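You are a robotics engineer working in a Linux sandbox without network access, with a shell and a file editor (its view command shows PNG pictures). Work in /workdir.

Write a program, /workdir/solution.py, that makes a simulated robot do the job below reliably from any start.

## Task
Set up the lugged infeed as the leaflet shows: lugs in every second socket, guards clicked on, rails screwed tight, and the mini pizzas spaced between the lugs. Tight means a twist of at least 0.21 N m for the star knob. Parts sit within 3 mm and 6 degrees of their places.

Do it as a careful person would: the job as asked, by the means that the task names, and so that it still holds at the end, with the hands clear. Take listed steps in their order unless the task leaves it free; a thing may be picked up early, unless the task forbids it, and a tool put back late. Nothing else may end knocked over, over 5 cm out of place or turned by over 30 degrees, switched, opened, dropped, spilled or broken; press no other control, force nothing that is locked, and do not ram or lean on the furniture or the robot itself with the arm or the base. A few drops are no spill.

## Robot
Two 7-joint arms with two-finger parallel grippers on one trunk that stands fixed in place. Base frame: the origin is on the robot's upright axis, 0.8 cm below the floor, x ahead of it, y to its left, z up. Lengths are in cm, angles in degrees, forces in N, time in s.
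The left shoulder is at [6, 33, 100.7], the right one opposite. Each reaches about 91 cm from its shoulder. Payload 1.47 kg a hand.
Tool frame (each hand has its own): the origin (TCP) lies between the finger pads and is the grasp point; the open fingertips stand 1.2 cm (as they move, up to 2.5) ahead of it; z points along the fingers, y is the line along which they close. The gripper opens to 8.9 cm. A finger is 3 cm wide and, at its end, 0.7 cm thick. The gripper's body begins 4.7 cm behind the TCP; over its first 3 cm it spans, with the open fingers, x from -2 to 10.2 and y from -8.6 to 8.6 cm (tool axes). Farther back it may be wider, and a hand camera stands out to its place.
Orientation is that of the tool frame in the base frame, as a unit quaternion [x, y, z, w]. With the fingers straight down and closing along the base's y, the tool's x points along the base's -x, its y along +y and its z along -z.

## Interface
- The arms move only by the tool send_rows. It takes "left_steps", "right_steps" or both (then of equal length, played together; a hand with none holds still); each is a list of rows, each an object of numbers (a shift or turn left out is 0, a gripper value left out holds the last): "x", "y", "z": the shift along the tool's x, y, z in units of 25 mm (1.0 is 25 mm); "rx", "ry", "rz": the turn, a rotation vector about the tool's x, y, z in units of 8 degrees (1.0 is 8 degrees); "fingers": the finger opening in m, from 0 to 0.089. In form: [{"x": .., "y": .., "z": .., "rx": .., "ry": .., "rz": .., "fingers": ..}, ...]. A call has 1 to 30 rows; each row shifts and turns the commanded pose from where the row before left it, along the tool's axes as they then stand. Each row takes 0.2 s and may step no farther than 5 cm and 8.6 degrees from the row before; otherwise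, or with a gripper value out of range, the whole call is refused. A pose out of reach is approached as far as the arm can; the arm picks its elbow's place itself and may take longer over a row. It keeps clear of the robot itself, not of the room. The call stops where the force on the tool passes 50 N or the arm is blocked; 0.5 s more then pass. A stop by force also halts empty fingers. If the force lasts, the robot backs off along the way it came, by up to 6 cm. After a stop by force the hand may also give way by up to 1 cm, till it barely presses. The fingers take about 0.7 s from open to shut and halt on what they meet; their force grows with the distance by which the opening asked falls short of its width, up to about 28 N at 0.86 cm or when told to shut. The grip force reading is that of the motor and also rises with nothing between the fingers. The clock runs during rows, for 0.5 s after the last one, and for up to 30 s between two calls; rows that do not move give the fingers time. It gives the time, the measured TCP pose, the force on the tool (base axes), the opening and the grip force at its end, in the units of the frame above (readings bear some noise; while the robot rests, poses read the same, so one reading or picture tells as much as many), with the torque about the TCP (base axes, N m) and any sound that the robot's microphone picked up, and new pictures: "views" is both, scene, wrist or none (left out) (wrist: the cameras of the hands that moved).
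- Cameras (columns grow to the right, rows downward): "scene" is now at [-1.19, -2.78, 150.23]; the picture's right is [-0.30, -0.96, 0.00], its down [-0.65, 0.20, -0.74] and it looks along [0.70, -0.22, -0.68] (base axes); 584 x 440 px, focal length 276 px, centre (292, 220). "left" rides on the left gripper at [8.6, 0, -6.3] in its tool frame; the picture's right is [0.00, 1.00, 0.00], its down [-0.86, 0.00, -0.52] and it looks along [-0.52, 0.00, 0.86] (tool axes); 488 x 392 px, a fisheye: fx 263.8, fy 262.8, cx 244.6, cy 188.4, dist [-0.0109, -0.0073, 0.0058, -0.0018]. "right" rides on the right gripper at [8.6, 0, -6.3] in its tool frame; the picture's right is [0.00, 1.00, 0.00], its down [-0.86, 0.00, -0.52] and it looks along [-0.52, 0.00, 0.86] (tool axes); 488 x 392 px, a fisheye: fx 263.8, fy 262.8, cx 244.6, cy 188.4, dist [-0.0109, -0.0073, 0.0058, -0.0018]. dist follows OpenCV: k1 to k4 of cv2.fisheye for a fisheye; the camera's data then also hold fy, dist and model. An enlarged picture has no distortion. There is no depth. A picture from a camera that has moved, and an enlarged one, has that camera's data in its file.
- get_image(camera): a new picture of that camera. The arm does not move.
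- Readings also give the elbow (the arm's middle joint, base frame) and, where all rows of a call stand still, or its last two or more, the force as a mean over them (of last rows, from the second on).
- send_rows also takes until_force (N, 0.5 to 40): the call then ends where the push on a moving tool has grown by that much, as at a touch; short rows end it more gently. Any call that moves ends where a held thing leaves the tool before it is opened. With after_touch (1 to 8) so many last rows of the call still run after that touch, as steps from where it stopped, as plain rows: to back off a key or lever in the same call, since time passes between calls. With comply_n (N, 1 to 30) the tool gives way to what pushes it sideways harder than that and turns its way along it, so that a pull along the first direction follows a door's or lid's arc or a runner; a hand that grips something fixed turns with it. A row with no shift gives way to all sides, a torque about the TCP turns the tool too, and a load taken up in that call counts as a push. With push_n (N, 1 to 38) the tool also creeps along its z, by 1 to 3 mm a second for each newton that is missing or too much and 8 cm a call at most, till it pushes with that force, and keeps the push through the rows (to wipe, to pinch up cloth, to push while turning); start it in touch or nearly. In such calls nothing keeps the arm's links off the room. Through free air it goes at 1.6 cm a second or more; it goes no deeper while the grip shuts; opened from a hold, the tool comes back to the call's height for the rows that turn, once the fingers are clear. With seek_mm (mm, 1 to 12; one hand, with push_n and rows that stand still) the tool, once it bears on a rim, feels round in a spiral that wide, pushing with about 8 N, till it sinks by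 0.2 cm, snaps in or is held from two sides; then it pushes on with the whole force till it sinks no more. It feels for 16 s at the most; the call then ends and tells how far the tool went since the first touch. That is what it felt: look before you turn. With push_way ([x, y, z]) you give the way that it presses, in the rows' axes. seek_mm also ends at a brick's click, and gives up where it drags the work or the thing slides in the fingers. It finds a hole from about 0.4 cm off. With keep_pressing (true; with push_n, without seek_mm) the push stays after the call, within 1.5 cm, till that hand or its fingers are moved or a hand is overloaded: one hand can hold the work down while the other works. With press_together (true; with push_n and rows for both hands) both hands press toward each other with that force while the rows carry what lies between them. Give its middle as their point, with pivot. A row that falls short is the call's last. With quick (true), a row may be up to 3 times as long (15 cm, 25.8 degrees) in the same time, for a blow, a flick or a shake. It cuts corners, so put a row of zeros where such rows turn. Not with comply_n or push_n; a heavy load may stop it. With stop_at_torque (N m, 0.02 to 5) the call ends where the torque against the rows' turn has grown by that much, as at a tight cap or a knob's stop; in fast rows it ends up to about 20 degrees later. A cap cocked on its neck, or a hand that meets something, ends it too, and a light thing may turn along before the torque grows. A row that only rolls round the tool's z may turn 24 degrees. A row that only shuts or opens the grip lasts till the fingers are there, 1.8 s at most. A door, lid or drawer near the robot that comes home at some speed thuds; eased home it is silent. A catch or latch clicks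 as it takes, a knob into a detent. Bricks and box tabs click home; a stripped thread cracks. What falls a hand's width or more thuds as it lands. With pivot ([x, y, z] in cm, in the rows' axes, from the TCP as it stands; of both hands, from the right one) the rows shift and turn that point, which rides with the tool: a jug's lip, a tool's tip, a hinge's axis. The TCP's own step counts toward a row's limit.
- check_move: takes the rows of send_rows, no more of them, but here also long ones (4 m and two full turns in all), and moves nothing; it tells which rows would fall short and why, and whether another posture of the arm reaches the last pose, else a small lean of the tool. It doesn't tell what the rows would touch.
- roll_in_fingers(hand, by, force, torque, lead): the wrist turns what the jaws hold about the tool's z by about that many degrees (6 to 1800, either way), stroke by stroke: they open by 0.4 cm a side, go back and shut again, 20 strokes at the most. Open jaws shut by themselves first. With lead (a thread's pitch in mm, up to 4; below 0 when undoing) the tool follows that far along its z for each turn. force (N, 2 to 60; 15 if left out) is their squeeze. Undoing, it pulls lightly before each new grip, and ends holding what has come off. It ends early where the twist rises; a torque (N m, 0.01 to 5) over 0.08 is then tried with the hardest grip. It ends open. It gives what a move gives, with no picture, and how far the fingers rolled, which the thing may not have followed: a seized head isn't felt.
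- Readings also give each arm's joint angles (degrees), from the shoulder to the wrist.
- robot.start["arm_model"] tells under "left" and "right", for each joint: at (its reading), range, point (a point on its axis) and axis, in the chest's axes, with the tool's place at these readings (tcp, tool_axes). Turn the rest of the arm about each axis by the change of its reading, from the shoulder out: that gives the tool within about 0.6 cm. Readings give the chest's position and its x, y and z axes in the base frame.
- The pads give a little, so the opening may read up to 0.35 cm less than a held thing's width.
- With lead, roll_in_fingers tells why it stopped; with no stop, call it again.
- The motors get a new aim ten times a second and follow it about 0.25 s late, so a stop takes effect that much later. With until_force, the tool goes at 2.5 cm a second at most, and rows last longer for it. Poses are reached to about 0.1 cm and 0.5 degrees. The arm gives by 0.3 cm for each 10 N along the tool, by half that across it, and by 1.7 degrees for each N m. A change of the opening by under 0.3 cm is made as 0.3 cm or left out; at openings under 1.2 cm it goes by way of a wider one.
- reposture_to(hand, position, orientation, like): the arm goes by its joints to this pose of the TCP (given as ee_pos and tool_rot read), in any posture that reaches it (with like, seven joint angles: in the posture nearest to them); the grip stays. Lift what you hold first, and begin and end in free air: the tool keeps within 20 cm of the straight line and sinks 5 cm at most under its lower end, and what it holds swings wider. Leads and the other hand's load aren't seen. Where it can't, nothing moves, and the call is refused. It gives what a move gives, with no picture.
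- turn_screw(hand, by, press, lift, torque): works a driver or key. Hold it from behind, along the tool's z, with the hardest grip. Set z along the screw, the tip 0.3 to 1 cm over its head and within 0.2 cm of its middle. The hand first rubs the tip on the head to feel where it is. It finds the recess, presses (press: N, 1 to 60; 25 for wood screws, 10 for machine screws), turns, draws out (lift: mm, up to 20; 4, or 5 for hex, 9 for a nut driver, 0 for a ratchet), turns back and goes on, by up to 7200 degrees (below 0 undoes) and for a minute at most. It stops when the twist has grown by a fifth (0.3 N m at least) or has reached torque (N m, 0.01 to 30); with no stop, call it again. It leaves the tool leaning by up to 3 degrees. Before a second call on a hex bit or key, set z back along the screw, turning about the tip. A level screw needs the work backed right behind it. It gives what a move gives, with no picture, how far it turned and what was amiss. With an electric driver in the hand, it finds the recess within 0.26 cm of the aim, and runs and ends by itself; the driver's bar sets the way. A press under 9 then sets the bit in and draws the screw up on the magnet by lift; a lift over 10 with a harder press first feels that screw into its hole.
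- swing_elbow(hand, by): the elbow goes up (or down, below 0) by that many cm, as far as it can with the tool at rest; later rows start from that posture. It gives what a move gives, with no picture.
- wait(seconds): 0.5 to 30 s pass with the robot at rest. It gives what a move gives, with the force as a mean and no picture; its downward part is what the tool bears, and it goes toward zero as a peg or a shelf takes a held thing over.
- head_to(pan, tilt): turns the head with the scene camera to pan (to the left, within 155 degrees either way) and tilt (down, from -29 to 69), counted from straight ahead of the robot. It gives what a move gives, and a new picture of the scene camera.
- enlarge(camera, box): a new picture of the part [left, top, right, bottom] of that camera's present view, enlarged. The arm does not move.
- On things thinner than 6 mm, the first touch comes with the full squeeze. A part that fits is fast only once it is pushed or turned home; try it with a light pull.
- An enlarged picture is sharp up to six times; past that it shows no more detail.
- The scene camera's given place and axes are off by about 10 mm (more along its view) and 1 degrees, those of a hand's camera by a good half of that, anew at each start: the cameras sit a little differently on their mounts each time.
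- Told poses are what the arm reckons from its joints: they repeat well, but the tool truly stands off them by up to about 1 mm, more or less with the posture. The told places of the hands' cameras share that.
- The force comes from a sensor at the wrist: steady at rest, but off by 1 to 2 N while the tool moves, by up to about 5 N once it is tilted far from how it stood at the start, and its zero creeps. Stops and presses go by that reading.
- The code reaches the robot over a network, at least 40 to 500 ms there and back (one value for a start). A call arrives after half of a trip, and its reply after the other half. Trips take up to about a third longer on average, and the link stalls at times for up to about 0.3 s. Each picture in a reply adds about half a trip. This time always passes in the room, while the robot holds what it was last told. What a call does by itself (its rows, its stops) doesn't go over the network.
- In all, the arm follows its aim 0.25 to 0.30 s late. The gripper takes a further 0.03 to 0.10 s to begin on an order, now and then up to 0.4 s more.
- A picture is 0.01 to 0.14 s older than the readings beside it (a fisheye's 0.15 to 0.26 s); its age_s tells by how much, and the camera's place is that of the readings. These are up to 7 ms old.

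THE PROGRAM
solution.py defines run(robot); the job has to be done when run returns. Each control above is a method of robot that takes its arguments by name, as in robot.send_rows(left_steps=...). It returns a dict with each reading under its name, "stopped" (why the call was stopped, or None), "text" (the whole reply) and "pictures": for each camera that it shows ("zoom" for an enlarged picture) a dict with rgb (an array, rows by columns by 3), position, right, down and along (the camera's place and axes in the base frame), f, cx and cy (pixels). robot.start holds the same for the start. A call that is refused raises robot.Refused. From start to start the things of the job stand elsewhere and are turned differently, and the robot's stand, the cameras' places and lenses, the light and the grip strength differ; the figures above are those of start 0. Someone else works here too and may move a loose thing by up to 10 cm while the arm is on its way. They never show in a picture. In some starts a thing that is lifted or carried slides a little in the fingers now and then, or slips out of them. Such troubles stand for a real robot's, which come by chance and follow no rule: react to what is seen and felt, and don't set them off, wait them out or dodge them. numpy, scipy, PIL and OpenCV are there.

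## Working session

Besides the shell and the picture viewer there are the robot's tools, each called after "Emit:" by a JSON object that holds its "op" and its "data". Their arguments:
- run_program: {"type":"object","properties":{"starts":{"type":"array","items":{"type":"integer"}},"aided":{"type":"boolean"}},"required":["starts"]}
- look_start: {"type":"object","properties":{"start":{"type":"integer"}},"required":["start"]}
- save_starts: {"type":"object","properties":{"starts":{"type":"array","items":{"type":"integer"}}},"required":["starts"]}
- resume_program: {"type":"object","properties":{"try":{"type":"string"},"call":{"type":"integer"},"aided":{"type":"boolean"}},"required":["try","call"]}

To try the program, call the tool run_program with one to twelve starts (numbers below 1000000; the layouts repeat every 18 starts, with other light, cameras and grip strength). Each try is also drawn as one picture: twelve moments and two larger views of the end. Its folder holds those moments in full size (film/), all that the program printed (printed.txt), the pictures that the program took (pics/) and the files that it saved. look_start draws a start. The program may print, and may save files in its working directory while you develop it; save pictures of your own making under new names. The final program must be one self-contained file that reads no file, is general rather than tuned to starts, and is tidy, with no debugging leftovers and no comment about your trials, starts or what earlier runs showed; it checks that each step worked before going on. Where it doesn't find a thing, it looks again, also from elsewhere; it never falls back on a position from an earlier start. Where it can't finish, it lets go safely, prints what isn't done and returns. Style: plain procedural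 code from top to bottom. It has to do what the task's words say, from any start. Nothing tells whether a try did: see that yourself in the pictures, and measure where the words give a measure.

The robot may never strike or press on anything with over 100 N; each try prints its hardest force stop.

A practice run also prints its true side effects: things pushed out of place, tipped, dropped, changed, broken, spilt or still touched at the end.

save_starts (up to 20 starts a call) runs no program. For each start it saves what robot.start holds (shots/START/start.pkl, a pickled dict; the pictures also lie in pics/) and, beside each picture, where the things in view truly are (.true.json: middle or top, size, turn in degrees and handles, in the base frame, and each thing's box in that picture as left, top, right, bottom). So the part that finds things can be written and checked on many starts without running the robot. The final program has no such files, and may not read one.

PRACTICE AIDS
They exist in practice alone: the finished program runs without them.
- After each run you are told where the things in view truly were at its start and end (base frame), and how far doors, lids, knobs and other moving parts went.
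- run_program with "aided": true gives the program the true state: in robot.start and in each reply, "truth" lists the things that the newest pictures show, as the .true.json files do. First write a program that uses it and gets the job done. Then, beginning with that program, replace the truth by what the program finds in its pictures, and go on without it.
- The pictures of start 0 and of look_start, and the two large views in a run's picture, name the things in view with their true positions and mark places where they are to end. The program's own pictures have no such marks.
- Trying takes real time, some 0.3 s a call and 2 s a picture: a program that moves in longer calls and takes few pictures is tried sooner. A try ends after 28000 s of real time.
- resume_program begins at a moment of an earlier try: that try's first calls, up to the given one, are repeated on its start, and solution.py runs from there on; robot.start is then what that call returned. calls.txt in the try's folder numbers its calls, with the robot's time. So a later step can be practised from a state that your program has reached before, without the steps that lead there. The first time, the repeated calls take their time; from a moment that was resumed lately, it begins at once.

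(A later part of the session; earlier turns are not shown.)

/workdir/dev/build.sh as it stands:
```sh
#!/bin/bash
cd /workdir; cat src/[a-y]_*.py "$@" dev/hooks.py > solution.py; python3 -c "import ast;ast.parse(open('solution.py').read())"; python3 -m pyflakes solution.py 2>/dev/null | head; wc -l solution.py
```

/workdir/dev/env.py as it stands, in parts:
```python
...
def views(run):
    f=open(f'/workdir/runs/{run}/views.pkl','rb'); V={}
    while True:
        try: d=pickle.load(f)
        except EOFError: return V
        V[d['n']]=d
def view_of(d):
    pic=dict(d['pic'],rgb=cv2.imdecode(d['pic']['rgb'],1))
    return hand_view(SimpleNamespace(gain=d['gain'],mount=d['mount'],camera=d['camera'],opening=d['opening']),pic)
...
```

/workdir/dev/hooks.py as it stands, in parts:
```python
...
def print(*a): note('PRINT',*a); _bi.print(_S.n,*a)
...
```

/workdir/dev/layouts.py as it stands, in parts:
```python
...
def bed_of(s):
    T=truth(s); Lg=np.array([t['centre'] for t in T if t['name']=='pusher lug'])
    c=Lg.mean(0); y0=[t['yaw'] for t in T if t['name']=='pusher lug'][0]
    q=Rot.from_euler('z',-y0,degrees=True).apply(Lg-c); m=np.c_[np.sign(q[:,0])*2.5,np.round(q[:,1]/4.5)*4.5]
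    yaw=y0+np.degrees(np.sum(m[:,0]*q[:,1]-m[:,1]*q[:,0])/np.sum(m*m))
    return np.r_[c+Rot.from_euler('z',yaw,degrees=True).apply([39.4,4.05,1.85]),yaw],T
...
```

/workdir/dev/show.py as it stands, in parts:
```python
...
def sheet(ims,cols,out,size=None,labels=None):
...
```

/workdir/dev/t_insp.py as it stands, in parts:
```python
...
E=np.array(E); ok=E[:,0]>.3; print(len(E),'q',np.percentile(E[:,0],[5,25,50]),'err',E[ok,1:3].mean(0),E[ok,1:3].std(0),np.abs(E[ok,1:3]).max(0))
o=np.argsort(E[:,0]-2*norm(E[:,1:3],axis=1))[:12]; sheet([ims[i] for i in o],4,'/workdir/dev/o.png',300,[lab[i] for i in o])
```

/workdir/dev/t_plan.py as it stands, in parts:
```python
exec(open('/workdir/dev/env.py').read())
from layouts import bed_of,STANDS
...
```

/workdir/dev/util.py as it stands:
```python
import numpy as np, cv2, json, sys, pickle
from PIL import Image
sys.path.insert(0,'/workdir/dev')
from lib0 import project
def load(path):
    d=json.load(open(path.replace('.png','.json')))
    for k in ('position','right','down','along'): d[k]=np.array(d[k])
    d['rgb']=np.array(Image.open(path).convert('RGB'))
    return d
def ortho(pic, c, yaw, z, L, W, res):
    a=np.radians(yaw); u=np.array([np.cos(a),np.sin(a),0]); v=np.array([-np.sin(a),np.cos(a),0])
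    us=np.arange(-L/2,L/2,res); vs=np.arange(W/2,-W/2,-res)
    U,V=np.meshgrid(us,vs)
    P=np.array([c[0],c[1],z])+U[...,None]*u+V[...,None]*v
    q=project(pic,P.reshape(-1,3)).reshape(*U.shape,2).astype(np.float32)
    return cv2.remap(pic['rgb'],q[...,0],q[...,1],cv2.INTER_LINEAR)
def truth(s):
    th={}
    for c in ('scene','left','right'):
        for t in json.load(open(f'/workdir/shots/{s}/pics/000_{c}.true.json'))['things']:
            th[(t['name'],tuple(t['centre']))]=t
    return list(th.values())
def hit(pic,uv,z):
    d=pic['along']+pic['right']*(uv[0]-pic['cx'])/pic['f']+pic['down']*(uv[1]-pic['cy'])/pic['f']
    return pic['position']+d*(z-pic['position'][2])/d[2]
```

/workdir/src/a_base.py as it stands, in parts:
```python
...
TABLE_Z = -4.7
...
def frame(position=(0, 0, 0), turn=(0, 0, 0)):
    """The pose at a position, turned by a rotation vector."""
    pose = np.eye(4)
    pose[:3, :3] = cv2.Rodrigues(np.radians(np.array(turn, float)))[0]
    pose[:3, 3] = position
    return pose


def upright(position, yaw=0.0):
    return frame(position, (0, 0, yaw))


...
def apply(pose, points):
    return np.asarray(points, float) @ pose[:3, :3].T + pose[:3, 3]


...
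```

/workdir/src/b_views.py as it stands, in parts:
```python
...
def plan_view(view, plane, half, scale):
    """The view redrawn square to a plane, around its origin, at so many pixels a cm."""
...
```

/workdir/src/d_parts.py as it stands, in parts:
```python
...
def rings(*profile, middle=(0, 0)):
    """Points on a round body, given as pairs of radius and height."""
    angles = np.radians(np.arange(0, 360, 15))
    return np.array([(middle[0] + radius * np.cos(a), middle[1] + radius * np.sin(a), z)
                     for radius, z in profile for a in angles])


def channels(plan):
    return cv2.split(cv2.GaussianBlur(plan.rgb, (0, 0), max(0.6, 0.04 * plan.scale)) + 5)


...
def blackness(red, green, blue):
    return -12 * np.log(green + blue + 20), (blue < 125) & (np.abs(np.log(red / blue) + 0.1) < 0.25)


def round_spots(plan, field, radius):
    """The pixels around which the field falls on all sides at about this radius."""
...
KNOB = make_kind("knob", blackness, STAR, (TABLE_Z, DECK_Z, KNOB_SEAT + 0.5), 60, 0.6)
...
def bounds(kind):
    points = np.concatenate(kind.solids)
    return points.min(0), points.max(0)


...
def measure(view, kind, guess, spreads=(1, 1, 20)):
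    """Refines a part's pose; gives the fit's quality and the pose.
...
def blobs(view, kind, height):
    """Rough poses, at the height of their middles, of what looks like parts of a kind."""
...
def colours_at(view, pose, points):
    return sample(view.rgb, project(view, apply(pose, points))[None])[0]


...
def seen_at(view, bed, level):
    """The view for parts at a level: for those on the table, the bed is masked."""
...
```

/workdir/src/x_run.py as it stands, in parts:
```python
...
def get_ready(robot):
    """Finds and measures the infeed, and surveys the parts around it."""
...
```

```bash
cd /workdir && cat dev/show.py dev/layouts.py | head -60; cat > dev/t_v.py <<'E'
exec(open('/workdir/dev/env.py').read())
run=sys.argv[1]; V=views(run); ims=[]
for n in map(int,sys.argv[2:]):
    k=min(V,key=lambda k:abs(k-n)); v=view_of(V[k]); im=np.clip(v.rgb,0,255).astype(np.uint8).copy()
    cv2.putText(im,str(k),(5,20),0,.7,(255,0,255),2); ims.append(cv2.resize(im,(488,392)) if im.shape[1]!=488 and im.shape[0]!=im.shape[1] else cv2.resize(im,(392,392)) if im.shape[0]==im.shape[1] else im)
sheet(ims,'/workdir/dev/o.png',3) if 0 else None
W=max(i.shape[1] for i in ims); ims=[np.pad(i,((0,0),(0,W-i.shape[1]),(0,0))) for i in ims]
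while len(ims)%3: ims.append(ims[0]*0)
cv2.imwrite('/workdir/dev/o.png',np.vstack([np.hstack(ims[i:i+3]) for i in range(0,len(ims),3)])[...,::-1])
E
python3 dev/t_v.py 018_start6 789 795 800 805 830 76; python3 - <<'E'
exec(open('/workdir/dev/env.py').read())
from layouts import bed_of
for s in (2,6,11,3):
    b,T=bed_of(s); bed=upright(b[:3],b[3])
    print(s,[(t['name'][:9],apply(inv(bed),t['centre'])[:2].round(1)) for t in T if 'knob' in t['name'] or 'guard' in t['name']])
E
```

```text
import pickle,sys,numpy as np,cv2
from PIL import Image, ImageDraw
def sheet(ims,cols,out,size=None,labels=None):
    ims=[Image.fromarray(np.clip(i,0,255).astype(np.uint8)).convert('RGB') for i in ims]
    if size: ims=[i.resize((size,int(size*i.height/i.width)),Image.LANCZOS) for i in ims]
    w=max(i.width for i in ims); h=max(i.height for i in ims)
    M=Image.new('RGB',(w*cols,h*((len(ims)+cols-1)//cols)))
    for k,i in enumerate(ims):
        if labels: ImageDraw.Draw(i).text((3,3),str(labels[k]),fill=(255,0,255))
        M.paste(i,(w*(k%cols),h*(k//cols)))
    M.save(out)
import sys,os; sys.path.insert(0,'/workdir/dev')
from util import *
from lib0 import *
np.set_printoptions(suppress=True,precision=1,linewidth=170)
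STANDS=list(range(18))+[32,68]
def bed_of(s):
    T=truth(s); Lg=np.array([t['centre'] for t in T if t['name']=='pusher lug'])
    c=Lg.mean(0); y0=[t['yaw'] for t in T if t['name']=='pusher lug'][0]
    q=Rot.from_euler('z',-y0,degrees=True).apply(Lg-c); m=np.c_[np.sign(q[:,0])*2.5,np.round(q[:,1]/4.5)*4.5]
    yaw=y0+np.degrees(np.sum(m[:,0]*q[:,1]-m[:,1]*q[:,0])/np.sum(m*m))
    return np.r_[c+Rot.from_euler('z',yaw,degrees=True).apply([39.4,4.05,1.85]),yaw],T
def Wb(b,p): return Rot.from_euler('z',b[3],degrees=True).apply(p)+b[:3]
def Lb(b,p): return Rot.from_euler('z',-b[3],degrees=True).apply(np.array(p)-b[:3])
def stretch(hand,p,z):
    a=p-24.68*z-SH[hand]; al=a@z
    return np.hypot(al,np.linalg.norm(a-al*z)-7.6)
def zdir(t,toward): return tool(0,t,toward)[:,2]
def need(hand,tip,toward,lim=64.2,ahead=2.4):
    for t in range(0,75):
        z=zdir(t,toward)
        if stretch(hand,tip-ahead*z,z)<lim: return t
    return 99
if __name__=='__main__':
  for s in STANDS:
    b,T=bed_of(s); print(s,'bed',b,end=' | ')
    for t in T:
        if t['name']=='guide rail':
            r=np.r_[t['centre'],t['yaw']]; bar=Wb(r,[0,1.95,-.3]); h=min(SH,key=lambda h:np.linalg.norm(bar-SH[h]))
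            tw=(t['yaw']+180)%180-90
            print('rail',Lb(b,bar)[:2],round(wrap(t['yaw']-b[3])),h[0],need(h,bar,tw,ahead=2.0),end=' ')
    print('| studs',[min(need(h,p,bearing(h,p),ahead=1.8) for h in SH) for p in (Wb(b,[u,6.55,3.5]) for u in(-15,15))],end=' ')
    print('farbar',min(need(h,Wb(b,[0,3.8,2]),b[3]+90) for h in SH),'guards',[Lb(b,t['centre'])[:2] for t in T if 'guard' in t['name']])
2 [('sprocket ', array([-18.1, -12.6])), ('sprocket ', array([ 14.3, -11.8])), ('star knob', array([-27.9, -15.4]))]
6 [('sprocket ', array([-17.8, -11.7])), ('sprocket ', array([ 10.4, -13.3])), ('star knob', array([ -4.6, -15.9]))]
11 [('sprocket ', array([-17.4, -14. ])), ('sprocket ', array([ 12.4, -12.7])), ('star knob', array([-36. , -15.1]))]
3 [('sprocket ', array([-18.9, -15.1])), ('sprocket ', array([ 12.7, -13.8])), ('star knob', array([-30.8, -13.8]))]
```

View /workdir/dev/o.png

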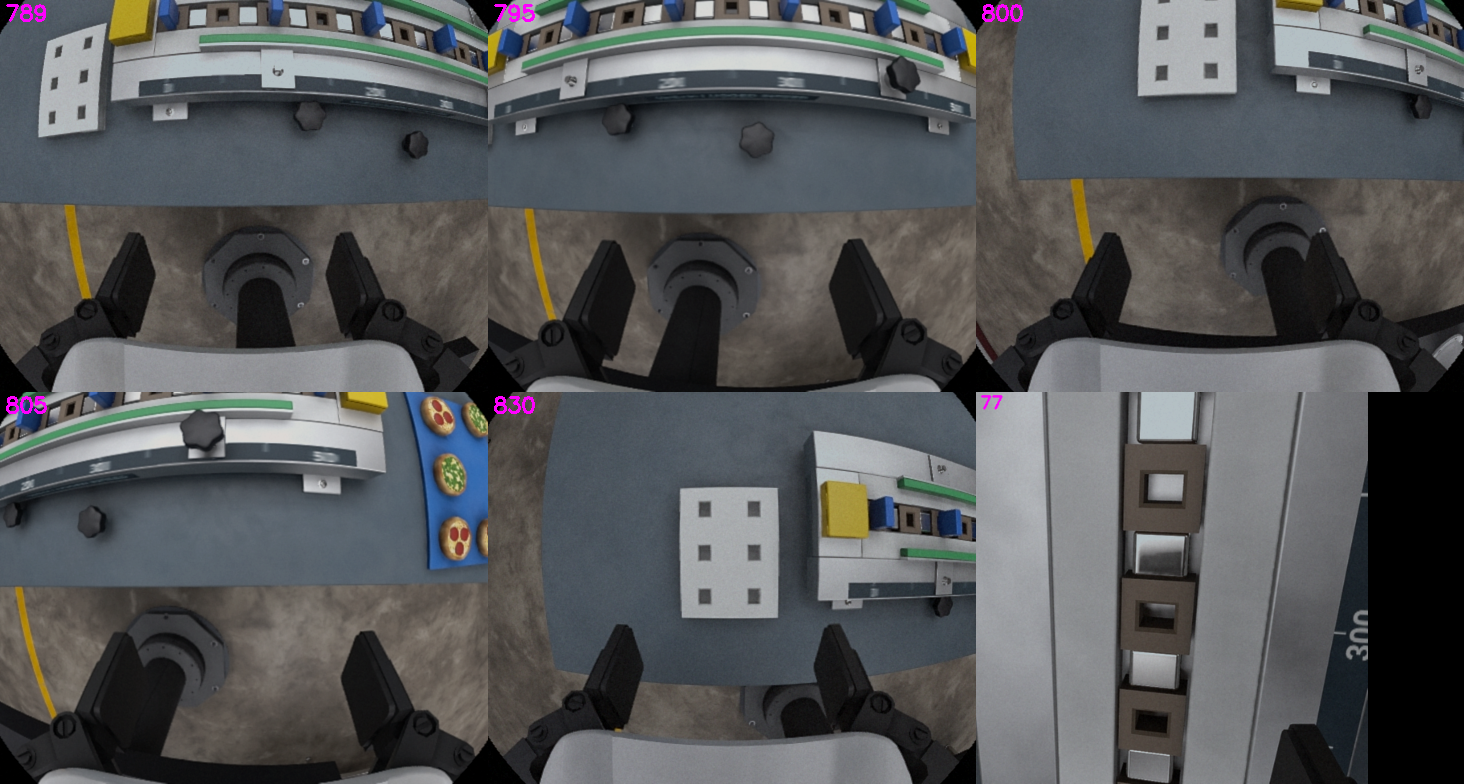

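```bash
cd /workdir && L(){ awk -v a=$2 -v b=$3 '$1>=a && $1<=b' runs/$1/log.txt | grep -v " go \| travel " | cut -c1-${4:-230}; }; L 018_start13 1359 1400 | grep -v "parts" | head -36; echo; L 018_start11 440 470 | head -30; echo; L 018_start2 392 412; L 018_start11 268 278
```

```text
1359   2264   inspect right knob(-15.00,-6.55,0.72 y-79.6 t0.0)  -> None 
1359   2264       q 1.0
1359   2264       now knob(-14.95,-6.59,0.72 y-73.2 t0.0)
1359   2264       true [-14.95   6.47   2.19] 272.6 0
1359   2264  SAVED 3
1359   2264  > fit . pizza (-20.00,0.00,0.30 y0.0 t0.0) pepperoni 
1359   2264   route . pizza(41.64,3.57,-3.90 y134.4 t0.0) (-20.00,0.00,0.30 y0.0 t0.0) 0  -> leg[right c80 grasp(0.00,0.00,2.50 y-45.0 t180.0) end(0.00,0.00,0.30 y135.0 t0.0) False ] 
1359   2264   > pick right pizza(41.64,3.57,-3.90 y134.4 t0.0) grasp(0.00,0.00,2.50 y-45.0 t180.0) 
1365   2271    inspect right pizza(41.64,3.57,-3.90 y134.4 t0.0)  -> None 
1365   2271        q 0.97
1365   2271        now pizza(41.53,3.57,-3.90 y176.3 t0.0)
1365   2271        true [41.57  3.52 -3.01] 210.6 0
1368   2278    close_on right 4.65 4.65  -> None at(41.53,3.63,-1.32 y131.2 t179.4) F[-0.76  0.74  1.3 ] T[-0.1  -0.12 -0.03] w4.77 g3.0 J[-17  53   7  71  -7  55 -45]
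1368   2278   pick  -> (-0.05,0.00,2.58 y-45.1 t179.4) 
1368   2278   > put right pizza(41.53,3.57,-3.90 y176.3 t0.0) (-0.05,0.00,2.58 y-45.1 t179.4) leg[right c80 grasp(0.00,0.00,2.50 y-45.0 t180.0) end(0.00,0.00,0.30 y135.0 t0.0) False ] 
1373   2286    INHAND [-0.09  0.09  0.02] 1
1376   2292    lower right (71.29,-5.59,80.99 y-4.6 t180.0) 3 0.10  -> -0.03 at(-0.03,0.09,2.85 y89.6 t179.7) F[-0.49 -0.14  2.3 ] T[-0.05 -0.11 -0.01] w4.77 g2.3 J[21 62  3 48 -3 70 29]
1378   2294    let_go right 5.90  -> None at(-0.02,0.01,6.66 y89.6 t179.9) F[-0.43  0.37 -0.2 ] T[-0.07 -0.06 -0.02] w5.82 g0.0 J[22 60  3 44 -3 75 29]
1379   2294   inspect right pizza(0.00,0.00,0.30 y134.6 t0.0)  -> None 
1379   2294       q 0.97
1379   2294       now pizza(-0.08,0.00,0.30 y142.6 t0.0)
1379   2294       true [ 0.02 -0.04  1.19] 168.6 0
1379   2294   route . pizza(-0.08,0.00,0.30 y142.6 t0.0) (-20.00,0.00,0.30 y0.0 t0.0) 0  -> leg[right cinf grasp(0.00,0.00,2.50 y0.0 t180.0) end(-20.00,0.00,0.30 y0.0 t0.0) True 0] 
1379   2294   route . pizza(44.70,-12.18,-3.90 y-109.2 t0.0) (-20.00,0.00,0.30 y0.0 t0.0) 0  -> leg[right c80 grasp(0.00,0.00,2.50 y180.0 t180.0) end(0.00,0.00,0.30 y-90.0 t0.0) False ] 
1379   2294   > pick right pizza(44.70,-12.18,-3.90 y-109.2 t0.0) grasp(0.00,0.00,2.50 y180.0 t180.0) 
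1384   2302    inspect right pizza(44.70,-12.18,-3.90 y-109.2 t0.0)  -> None 
1384   2302        q 0.93
1384   2302        now pizza(44.58,-12.08,-3.90 y-119.1 t0.0)
1384   2302        true [ 44.65 -12.18  -3.01] 10.6 0
1387   2308    close_on right 4.65 4.65  -> None at(44.59,-12.13,-1.35 y60.8 t179.9) F[-0.61  0.05  1.5 ] T[-0.06 -0.08  0.01] w4.77 g3.0 J[-15  27  -3 117   2  36  14]
1387   2308   pick  -> (0.05,0.00,2.55 y179.9 t179.9) 
1387   2308   > put right pizza(44.58,-12.08,-3.90 y-119.1 t0.0) (0.05,0.00,2.55 y179.9 t179.9) leg[right c80 grasp(0.00,0.00,2.50 y180.0 t180.0) end(0.00,0.00,0.30 y-90.0 t0.0) False ] 
1391   2316    INHAND [-0.07  0.05  0.01] 0
1394   2321    let_go right 5.90  -> None at(0.02,-0.08,8.42 y90.0 t179.8) F[-0.83  0.33  0.4 ] T[-0.06 -0.12 -0.02] w5.92 g0.0 J[19 60 10 42 -9 78 30]
1395   2321   inspect right pizza(0.00,0.00,0.30 y-89.9 t0.0)  -> None 
1395   2321       q 0.63

 440    644   survey_rail right rail(0.00,-3.80,0.30 y0.0 t0.0)  -> None 
 440    644       q 0.99
 440    644       now rail(-0.14,-3.83,0.30 y-0.1 t0.0)
 440    644       true [-0.04 -5.68  1.02] -0.6 0
 440    644  SAVED 2
 440    644  > fit . knob (15.00,6.55,0.72 y0.0 t0.0) 
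 440    644   route . knob(27.35,-15.85,-4.70 y-59.4 t0.0) (15.00,6.55,0.72 y0.0 t0.0) 0  -> leg[right c12 grasp(0.00,0.00,3.81 y120.0 t180.0) end(15.00,6.55,0.72 y60.0 t0.0) True 240] 
 440    644   > pick right knob(27.35,-15.85,-4.70 y-59.4 t0.0) grasp(0.00,0.00,3.81 y120.0 t180.0) 
 445    649    inspect right knob(27.35,-15.85,-4.70 y-59.4 t0.0)  -> None 
 445    649        q 1.0
 445    649        now knob(27.31,-15.84,-4.70 y-58.2 t0.0)
 445    649        true [-36.12 -15.1   -3.38] 149.4 0
 448    654   PRINT Trying again, since the part is not in the fingers.
 450    656   let_go right 2.30  -> None at(27.28,-15.82,3.09 y61.7 t179.8) F[-0.38 -0.33 -0.6 ] T[ 0.05 -0.07 -0.01] w2.28 g0.1 J[ 11   9 -22 136   6  36  17]
 454    661   look_over . 27.27 -15.84  -> None 
 454    661       parts knob(33.15,-14.88,-4.70 y-178.0 t0.0) pizza(48.57,-11.28,-3.90 y130.5 t0.0) pizza(40.63,-12.05,-3.90 y144.7 t0.0) knob(4.76,-13.43,-2.70 y159.7 t0.0) pizza(47.18,4.50,-3.90 y-122.7 t0.0) lug(35.60,-3.75,-4.
 454    661   route . knob(4.76,-13.43,-2.70 y159.7 t0.0) (15.00,6.55,0.72 y0.0 t0.0) 1  -> leg[left c15 grasp(0.00,0.00,4.15 y180.0 t180.0) end(8.00,-15.00,-4.70 y180.0 t0.0) False ] 
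 454    661   > pick left knob(4.76,-13.43,-2.70 y159.7 t0.0) grasp(0.00,0.00,4.15 y180.0 t180.0) 
 462    674    inspect left knob(4.76,-13.43,-2.70 y159.7 t0.0)  -> None 
 462    674        q 0.94
 462    674        now knob(5.05,-13.37,-3.41 y160.9 t61.4)
 462    674        true [-36.08 -15.1   -3.4 ] 149.5 0
 464    678   PRINT Trying again, since the fingers met something.
 466    680   let_go left 5.48  -> None at(-5.24,-11.93,2.16 y-19.2 t118.7) F[0.46 0.54 0.  ] T[-0.08  0.   -0.11] w5.47 g0.0 J[  -8   56   44   96   45   38 -126]

 395    648   survey_rail right rail(0.00,3.80,0.30 y180.0 t0.0)  -> None 
 395    648       q 0.98
 395    648       now rail(0.32,3.76,0.30 y-179.9 t0.0)
 395    648       true [0.24 5.53 1.09] 179.9 0
 395    648   > pinch_rail left rail(0.32,3.76,0.30 y-179.9 t0.0) grasp(0.62,0.00,2.90 y180.0 t164.0) 
 405    665    lower left (72.21,0.12,81.04 y-86.7 t164.0) 3 0.60  -> -0.09 at(-0.28,3.80,3.11 y0.2 t164.1) F[ 0.05 -0.9   1.4 ] T[0.11 0.03 0.03] w2.6 g0.1 J[ 19  64   8  48   8  62 -68]
 407    668     STOP stopped in row 1 (left hand): the force on the tool passed its limit at 50 N (the readings are from after the stop); the commanded pose is now the mea
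 407    668    close_on left 1.40  -> None at(-0.39,3.69,3.15 y0.2 t164.1) F[-0.02 -0.3   0.7 ] T[0.21 0.04 0.05] w1.2 g27.7 J[ 18  64   9  48   8  62 -68]
 407    668   > seat_rail left rleg[w left 0 c3.2 r0 end(0.00,3.80,0.30 y180.0 t0.0)] 
 412    675    lower left (72.24,0.44,81.04 y-86.8 t164.0) 3  -> 0.79 at(-0.56,3.75,3.99 y0.1 t164.1) F[ 1.18 -0.47 -1.8 ] T[ 0.11  0.06 -0.03] w1.2 g28.2 J[ 18  63   9  48   7  63 -68]
 269    379    lower right (64.34,-44.01,81.39 y-94.4 t158.1) 10  -> 0.08 at(28.62,0.05,3.59 y-0.0 t158.1) F[-2.24 -3.38  7.4 ] T[-0.07 -0.09 -0.06] w4.99 g28.2 J[ 33  44 -45  98  11  49  84]
 271    382    let_go right 6.20  -> None at(27.22,-0.02,6.95 y0.3 t158.2) F[-1.02  0.22 -0.2 ] T[-0.02 -0.17 -0.01] w6.23 g0.0 J[ 35  41 -47  96   9  53  85]
 271    382    > press_guard right (28.90,0.00,0.30 y0.0 t0.0) 
 274    387     lower right (64.39,-43.36,83.06 y-94.4 t158.1)  -> 0.10 at(28.01,0.05,5.28 y0.2 t158.1) F[-0.71  0.05  0.7 ] T[-0.01 -0.16  0.  ] w2.0 g0.0 J[ 34  43 -46  97  10  51  85]
 275    388     HEARD ['heard: snap']
 275    388     STOP stopped in row 4 (right hand): the force on the tool passed its limit at 50 N (the readings are from after the stop); the commanded pose is now the me
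 278    391   inspect right guard(28.90,0.00,0.30 y-0.0 t0.0)  -> None 
 278    391       q 0.99
 278    391       now guard(28.77,0.02,0.30 y-0.1 t0.0)
 278    391       true [28.81 -0.03  1.32] -0.6 0
 278    391  > fit . guard (-28.90,0.00,0.30 y0.0 t0.0) 
 278    391   route . guard(-17.39,-14.05,-4.70 y-174.7 t0.0) (-28.90,0.00,0.30 y0.0 t0.0) 0  -> leg[left c4 grasp(0.00,0.00,2.76 y180.0 t180.0) end(-28.90,0.00,0.30 y180.0 t0.0) True 0] 
 278    391   > pick left guard(-17.39,-14.05,-4.70 y-174.7 t0.0) grasp(0.00,0.00,2.76 y180.0 t180.0) 
```

```bash
cd /workdir && cat > dev/e9.py <<'E'
def run(robot):
    job=get_ready(robot)
E
dev/build.sh dev/e9.py; cat > dev/t_k.py <<'E'
exec(open('/workdir/dev/env.py').read())
import re,os
def lookouts(run,count=7):
    V=views(run); L=[l for l in open(f'/workdir/runs/{run}/log.txt') if ' look_over ' in l][:count]
    return [V[int(l[:4])] for l in L]
if __name__=='__main__':
  ims=[];lab=[]
  for run in sys.argv[1:]:
    Ls=lookouts(run); strip=[]
    for d,x in zip(Ls[5:0:-1],(-36,-18,0,18,36)):
        v=view_of(d); p=plan_view(v,d['bed']@frame((x,-14,TABLE_Z+2)),(9,8),8); strip.append(p.rgb[::-1,:-1])
    ims.append(np.hstack(strip)); lab.append(run)
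  sheet(ims,2,'/workdir/dev/o.png',labels=lab)
E
python3 dev/t_k.py 014_start0 014_start1 014_start5 014_start17 015_start7 018_start2 018_start3 018_start6 018_start9 018_start11 018_start13
```

```text
1506 solution.py
```

View /workdir/dev/o.png

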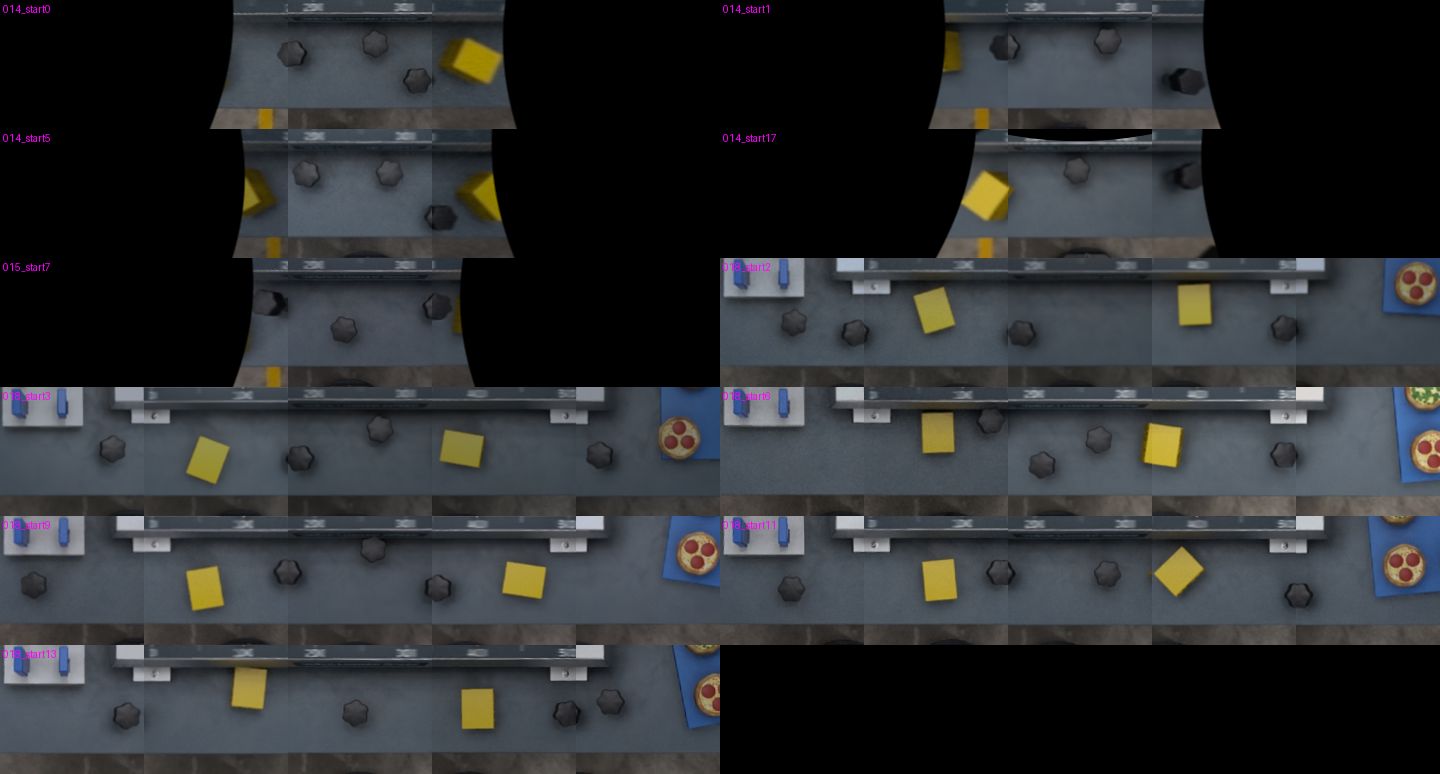

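```bash
cd /workdir && cat > dev/t_k2.py <<'E'
__name__='x'
exec(open('/workdir/dev/t_k.py').read())
for run in sys.argv[1:]:
    found=[]
    for k,d in enumerate(lookouts(run)):
        v=seen_at(view_of(d),d['bed'],TABLE_Z); bed=d['bed']; middle=np.mean(bounds(KNOB),0)
        for blob in blobs(v,KNOB,bed[2,3]+TABLE_Z+middle[2]):
            q,pose=max((measure(v,KNOB,blob@upright((0,0,0),t)@frame(-middle)) for t in (0,20,40)),key=lambda f:f[0])
            p=(inv(bed)@pose)[:2,3]; e=(inv(bed)@v.pose)[:2,3]
            c=colours_at(v,pose,rings((0.7,2.7))).mean(0); t=colours_at(v,pose,rings((2.3,2.0))); t=np.median(t,0)
            for f in found:
                if norm(f[0]-p)<1.5: f[1].append((q,norm(p-e),c,t)); break
            else: found.append((p,[(q,norm(p-e),c,t)]))
    print(run)
    for p,l in sorted(found,key=lambda f:f[0][0]):
        b=min(l,key=lambda a:a[1])
        if max(a[0] for a in l)>.3: print('  ',p.round(1),' '.join(f'{q:.2f}@{r:.0f}' for q,r,_,_ in l),b[2].astype(int),b[3].astype(int))
E
python3 dev/t_k2.py 018_start2 018_start3 018_start6 018_start9 018_start11 018_start13
```

```text
018_start2
   [-35.8 -14. ] 1.00@17 0.98@1 1.00@11 [55 56 59] [64 71 79]
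   [-28.2 -15.4] 0.68@28 1.00@10 1.00@9 [52 53 56] [67 76 83]
   [ -6.5 -15.7] 0.23@24 0.76@25 0.99@7 1.00@11 0.74@29 [46 46 49] [60 69 77]
   [ 25.5 -14.7] 0.99@10 1.00@8 0.65@26 [45 45 48] [64 72 80]
018_start3
   [-30.9 -13.8] 1.00@12 0.99@5 0.99@13 [62 64 67] [70 77 85]
   [ -7.5 -14.9] 0.93@26 1.00@8 1.00@11 0.77@29 0.37@32 [46 47 50] [61 69 76]
   [ 29.9 -14.5] 0.96@6 1.00@12 0.90@30 0.33@29 [49 50 53] [59 66 72]
018_start6
   [-13.  -10.2] 0.36@23 0.37@22 [ 9 10 11] [52 56 50]
   [-11.3 -10.2] 0.63@30 0.96@28 [36 35 38] [65 72 79]
   [ -9.3 -10.3] 0.36@28 [22 23 25] [46 50 53]
   [-9.  -8.4] 0.48@28 [49 51 53] [44 46 51]
   [ -4.8 -15.7] 1.00@5 0.98@13 [58 59 61] [75 83 91]
   [ 25.4 -14.4] 1.00@11 0.99@8 0.95@25 [56 56 59] [77 86 93]
018_start9
   [-40.7 -14.6] 0.93@22 1.00@4 1.00@11 [47 47 50] [62 68 76]
   [ -9.1 -12.9] 1.00@9 1.00@9 0.80@27 0.66@32 0.27@31 [53 53 56] [60 64 71]
   [  4.6 -10.4] 0.32@14 [28 30 34] [54 56 61]
   [  9.7 -15. ] 1.00@8 1.00@10 0.81@28 [56 56 59] [71 78 86]
018_start11
   [-36.1 -15.1] 0.99@1 0.98@11 [50 50 53] [65 72 79]
   [-12.8 -13.8] 0.23@23 0.32@29 [22 26 30] [60 66 73]
   [ -9.9 -13.1] 0.90@30 [29 29 33] [51 58 63]
   [ -8.5 -14. ] 0.31@26 [36 38 42] [56 62 67]
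   [ 27.3 -15.9] 0.99@9 1.00@10 0.92@27 0.32@26 [52 52 55] [67 74 82]
018_start13
   [-29.3 -14.8] 1.00@11 1.00@7 [58 59 63] [73 82 90]
   [ -0.6 -14.4] 0.99@1 1.00@18 [56 57 60] [70 76 83]
   [ 25.8 -14.5] 0.98@10 0.99@8 0.97@26 [41 41 44] [56 62 69]
   [ 31.3 -13.1] 1.00@13 [33 33 36] [55 62 69]
```

```bash
cd /workdir && cat > dev/t_k3.py <<'E'
__name__='x'
exec(open('/workdir/dev/t_k.py').read())
ims=[]
for run in ('018_start6','018_start11','018_start9'):
    d=lookouts(run)[3]; bed=d['bed']; v=seen_at(view_of(d),bed,TABLE_Z)
    im=v.rgb.copy(); im[v.hidden]*=(1,.5,.5); ims.append(im)
    plan=plan_view(v,bed@frame((0,-14,TABLE_Z+2)),(16,12),6); f,c=blackness(*channels(plan))
    r=round_spots(plan,f,1.6); im=plan.rgb.copy(); im[r]=(255,0,0); im[plan.hidden]*=.5
    ims.append(cv2.resize(im[::-1],None,fx=2.5,fy=2.5,interpolation=0))
    R,G,B=channels(plan); ims.append(cv2.resize((128+1200*(np.log(R/B)+.12))[::-1],None,fx=2.5,fy=2.5,interpolation=0))
sheet(ims,3,'/workdir/dev/o.png')
E
python3 dev/t_k3.py
```

```text
(no output)
```

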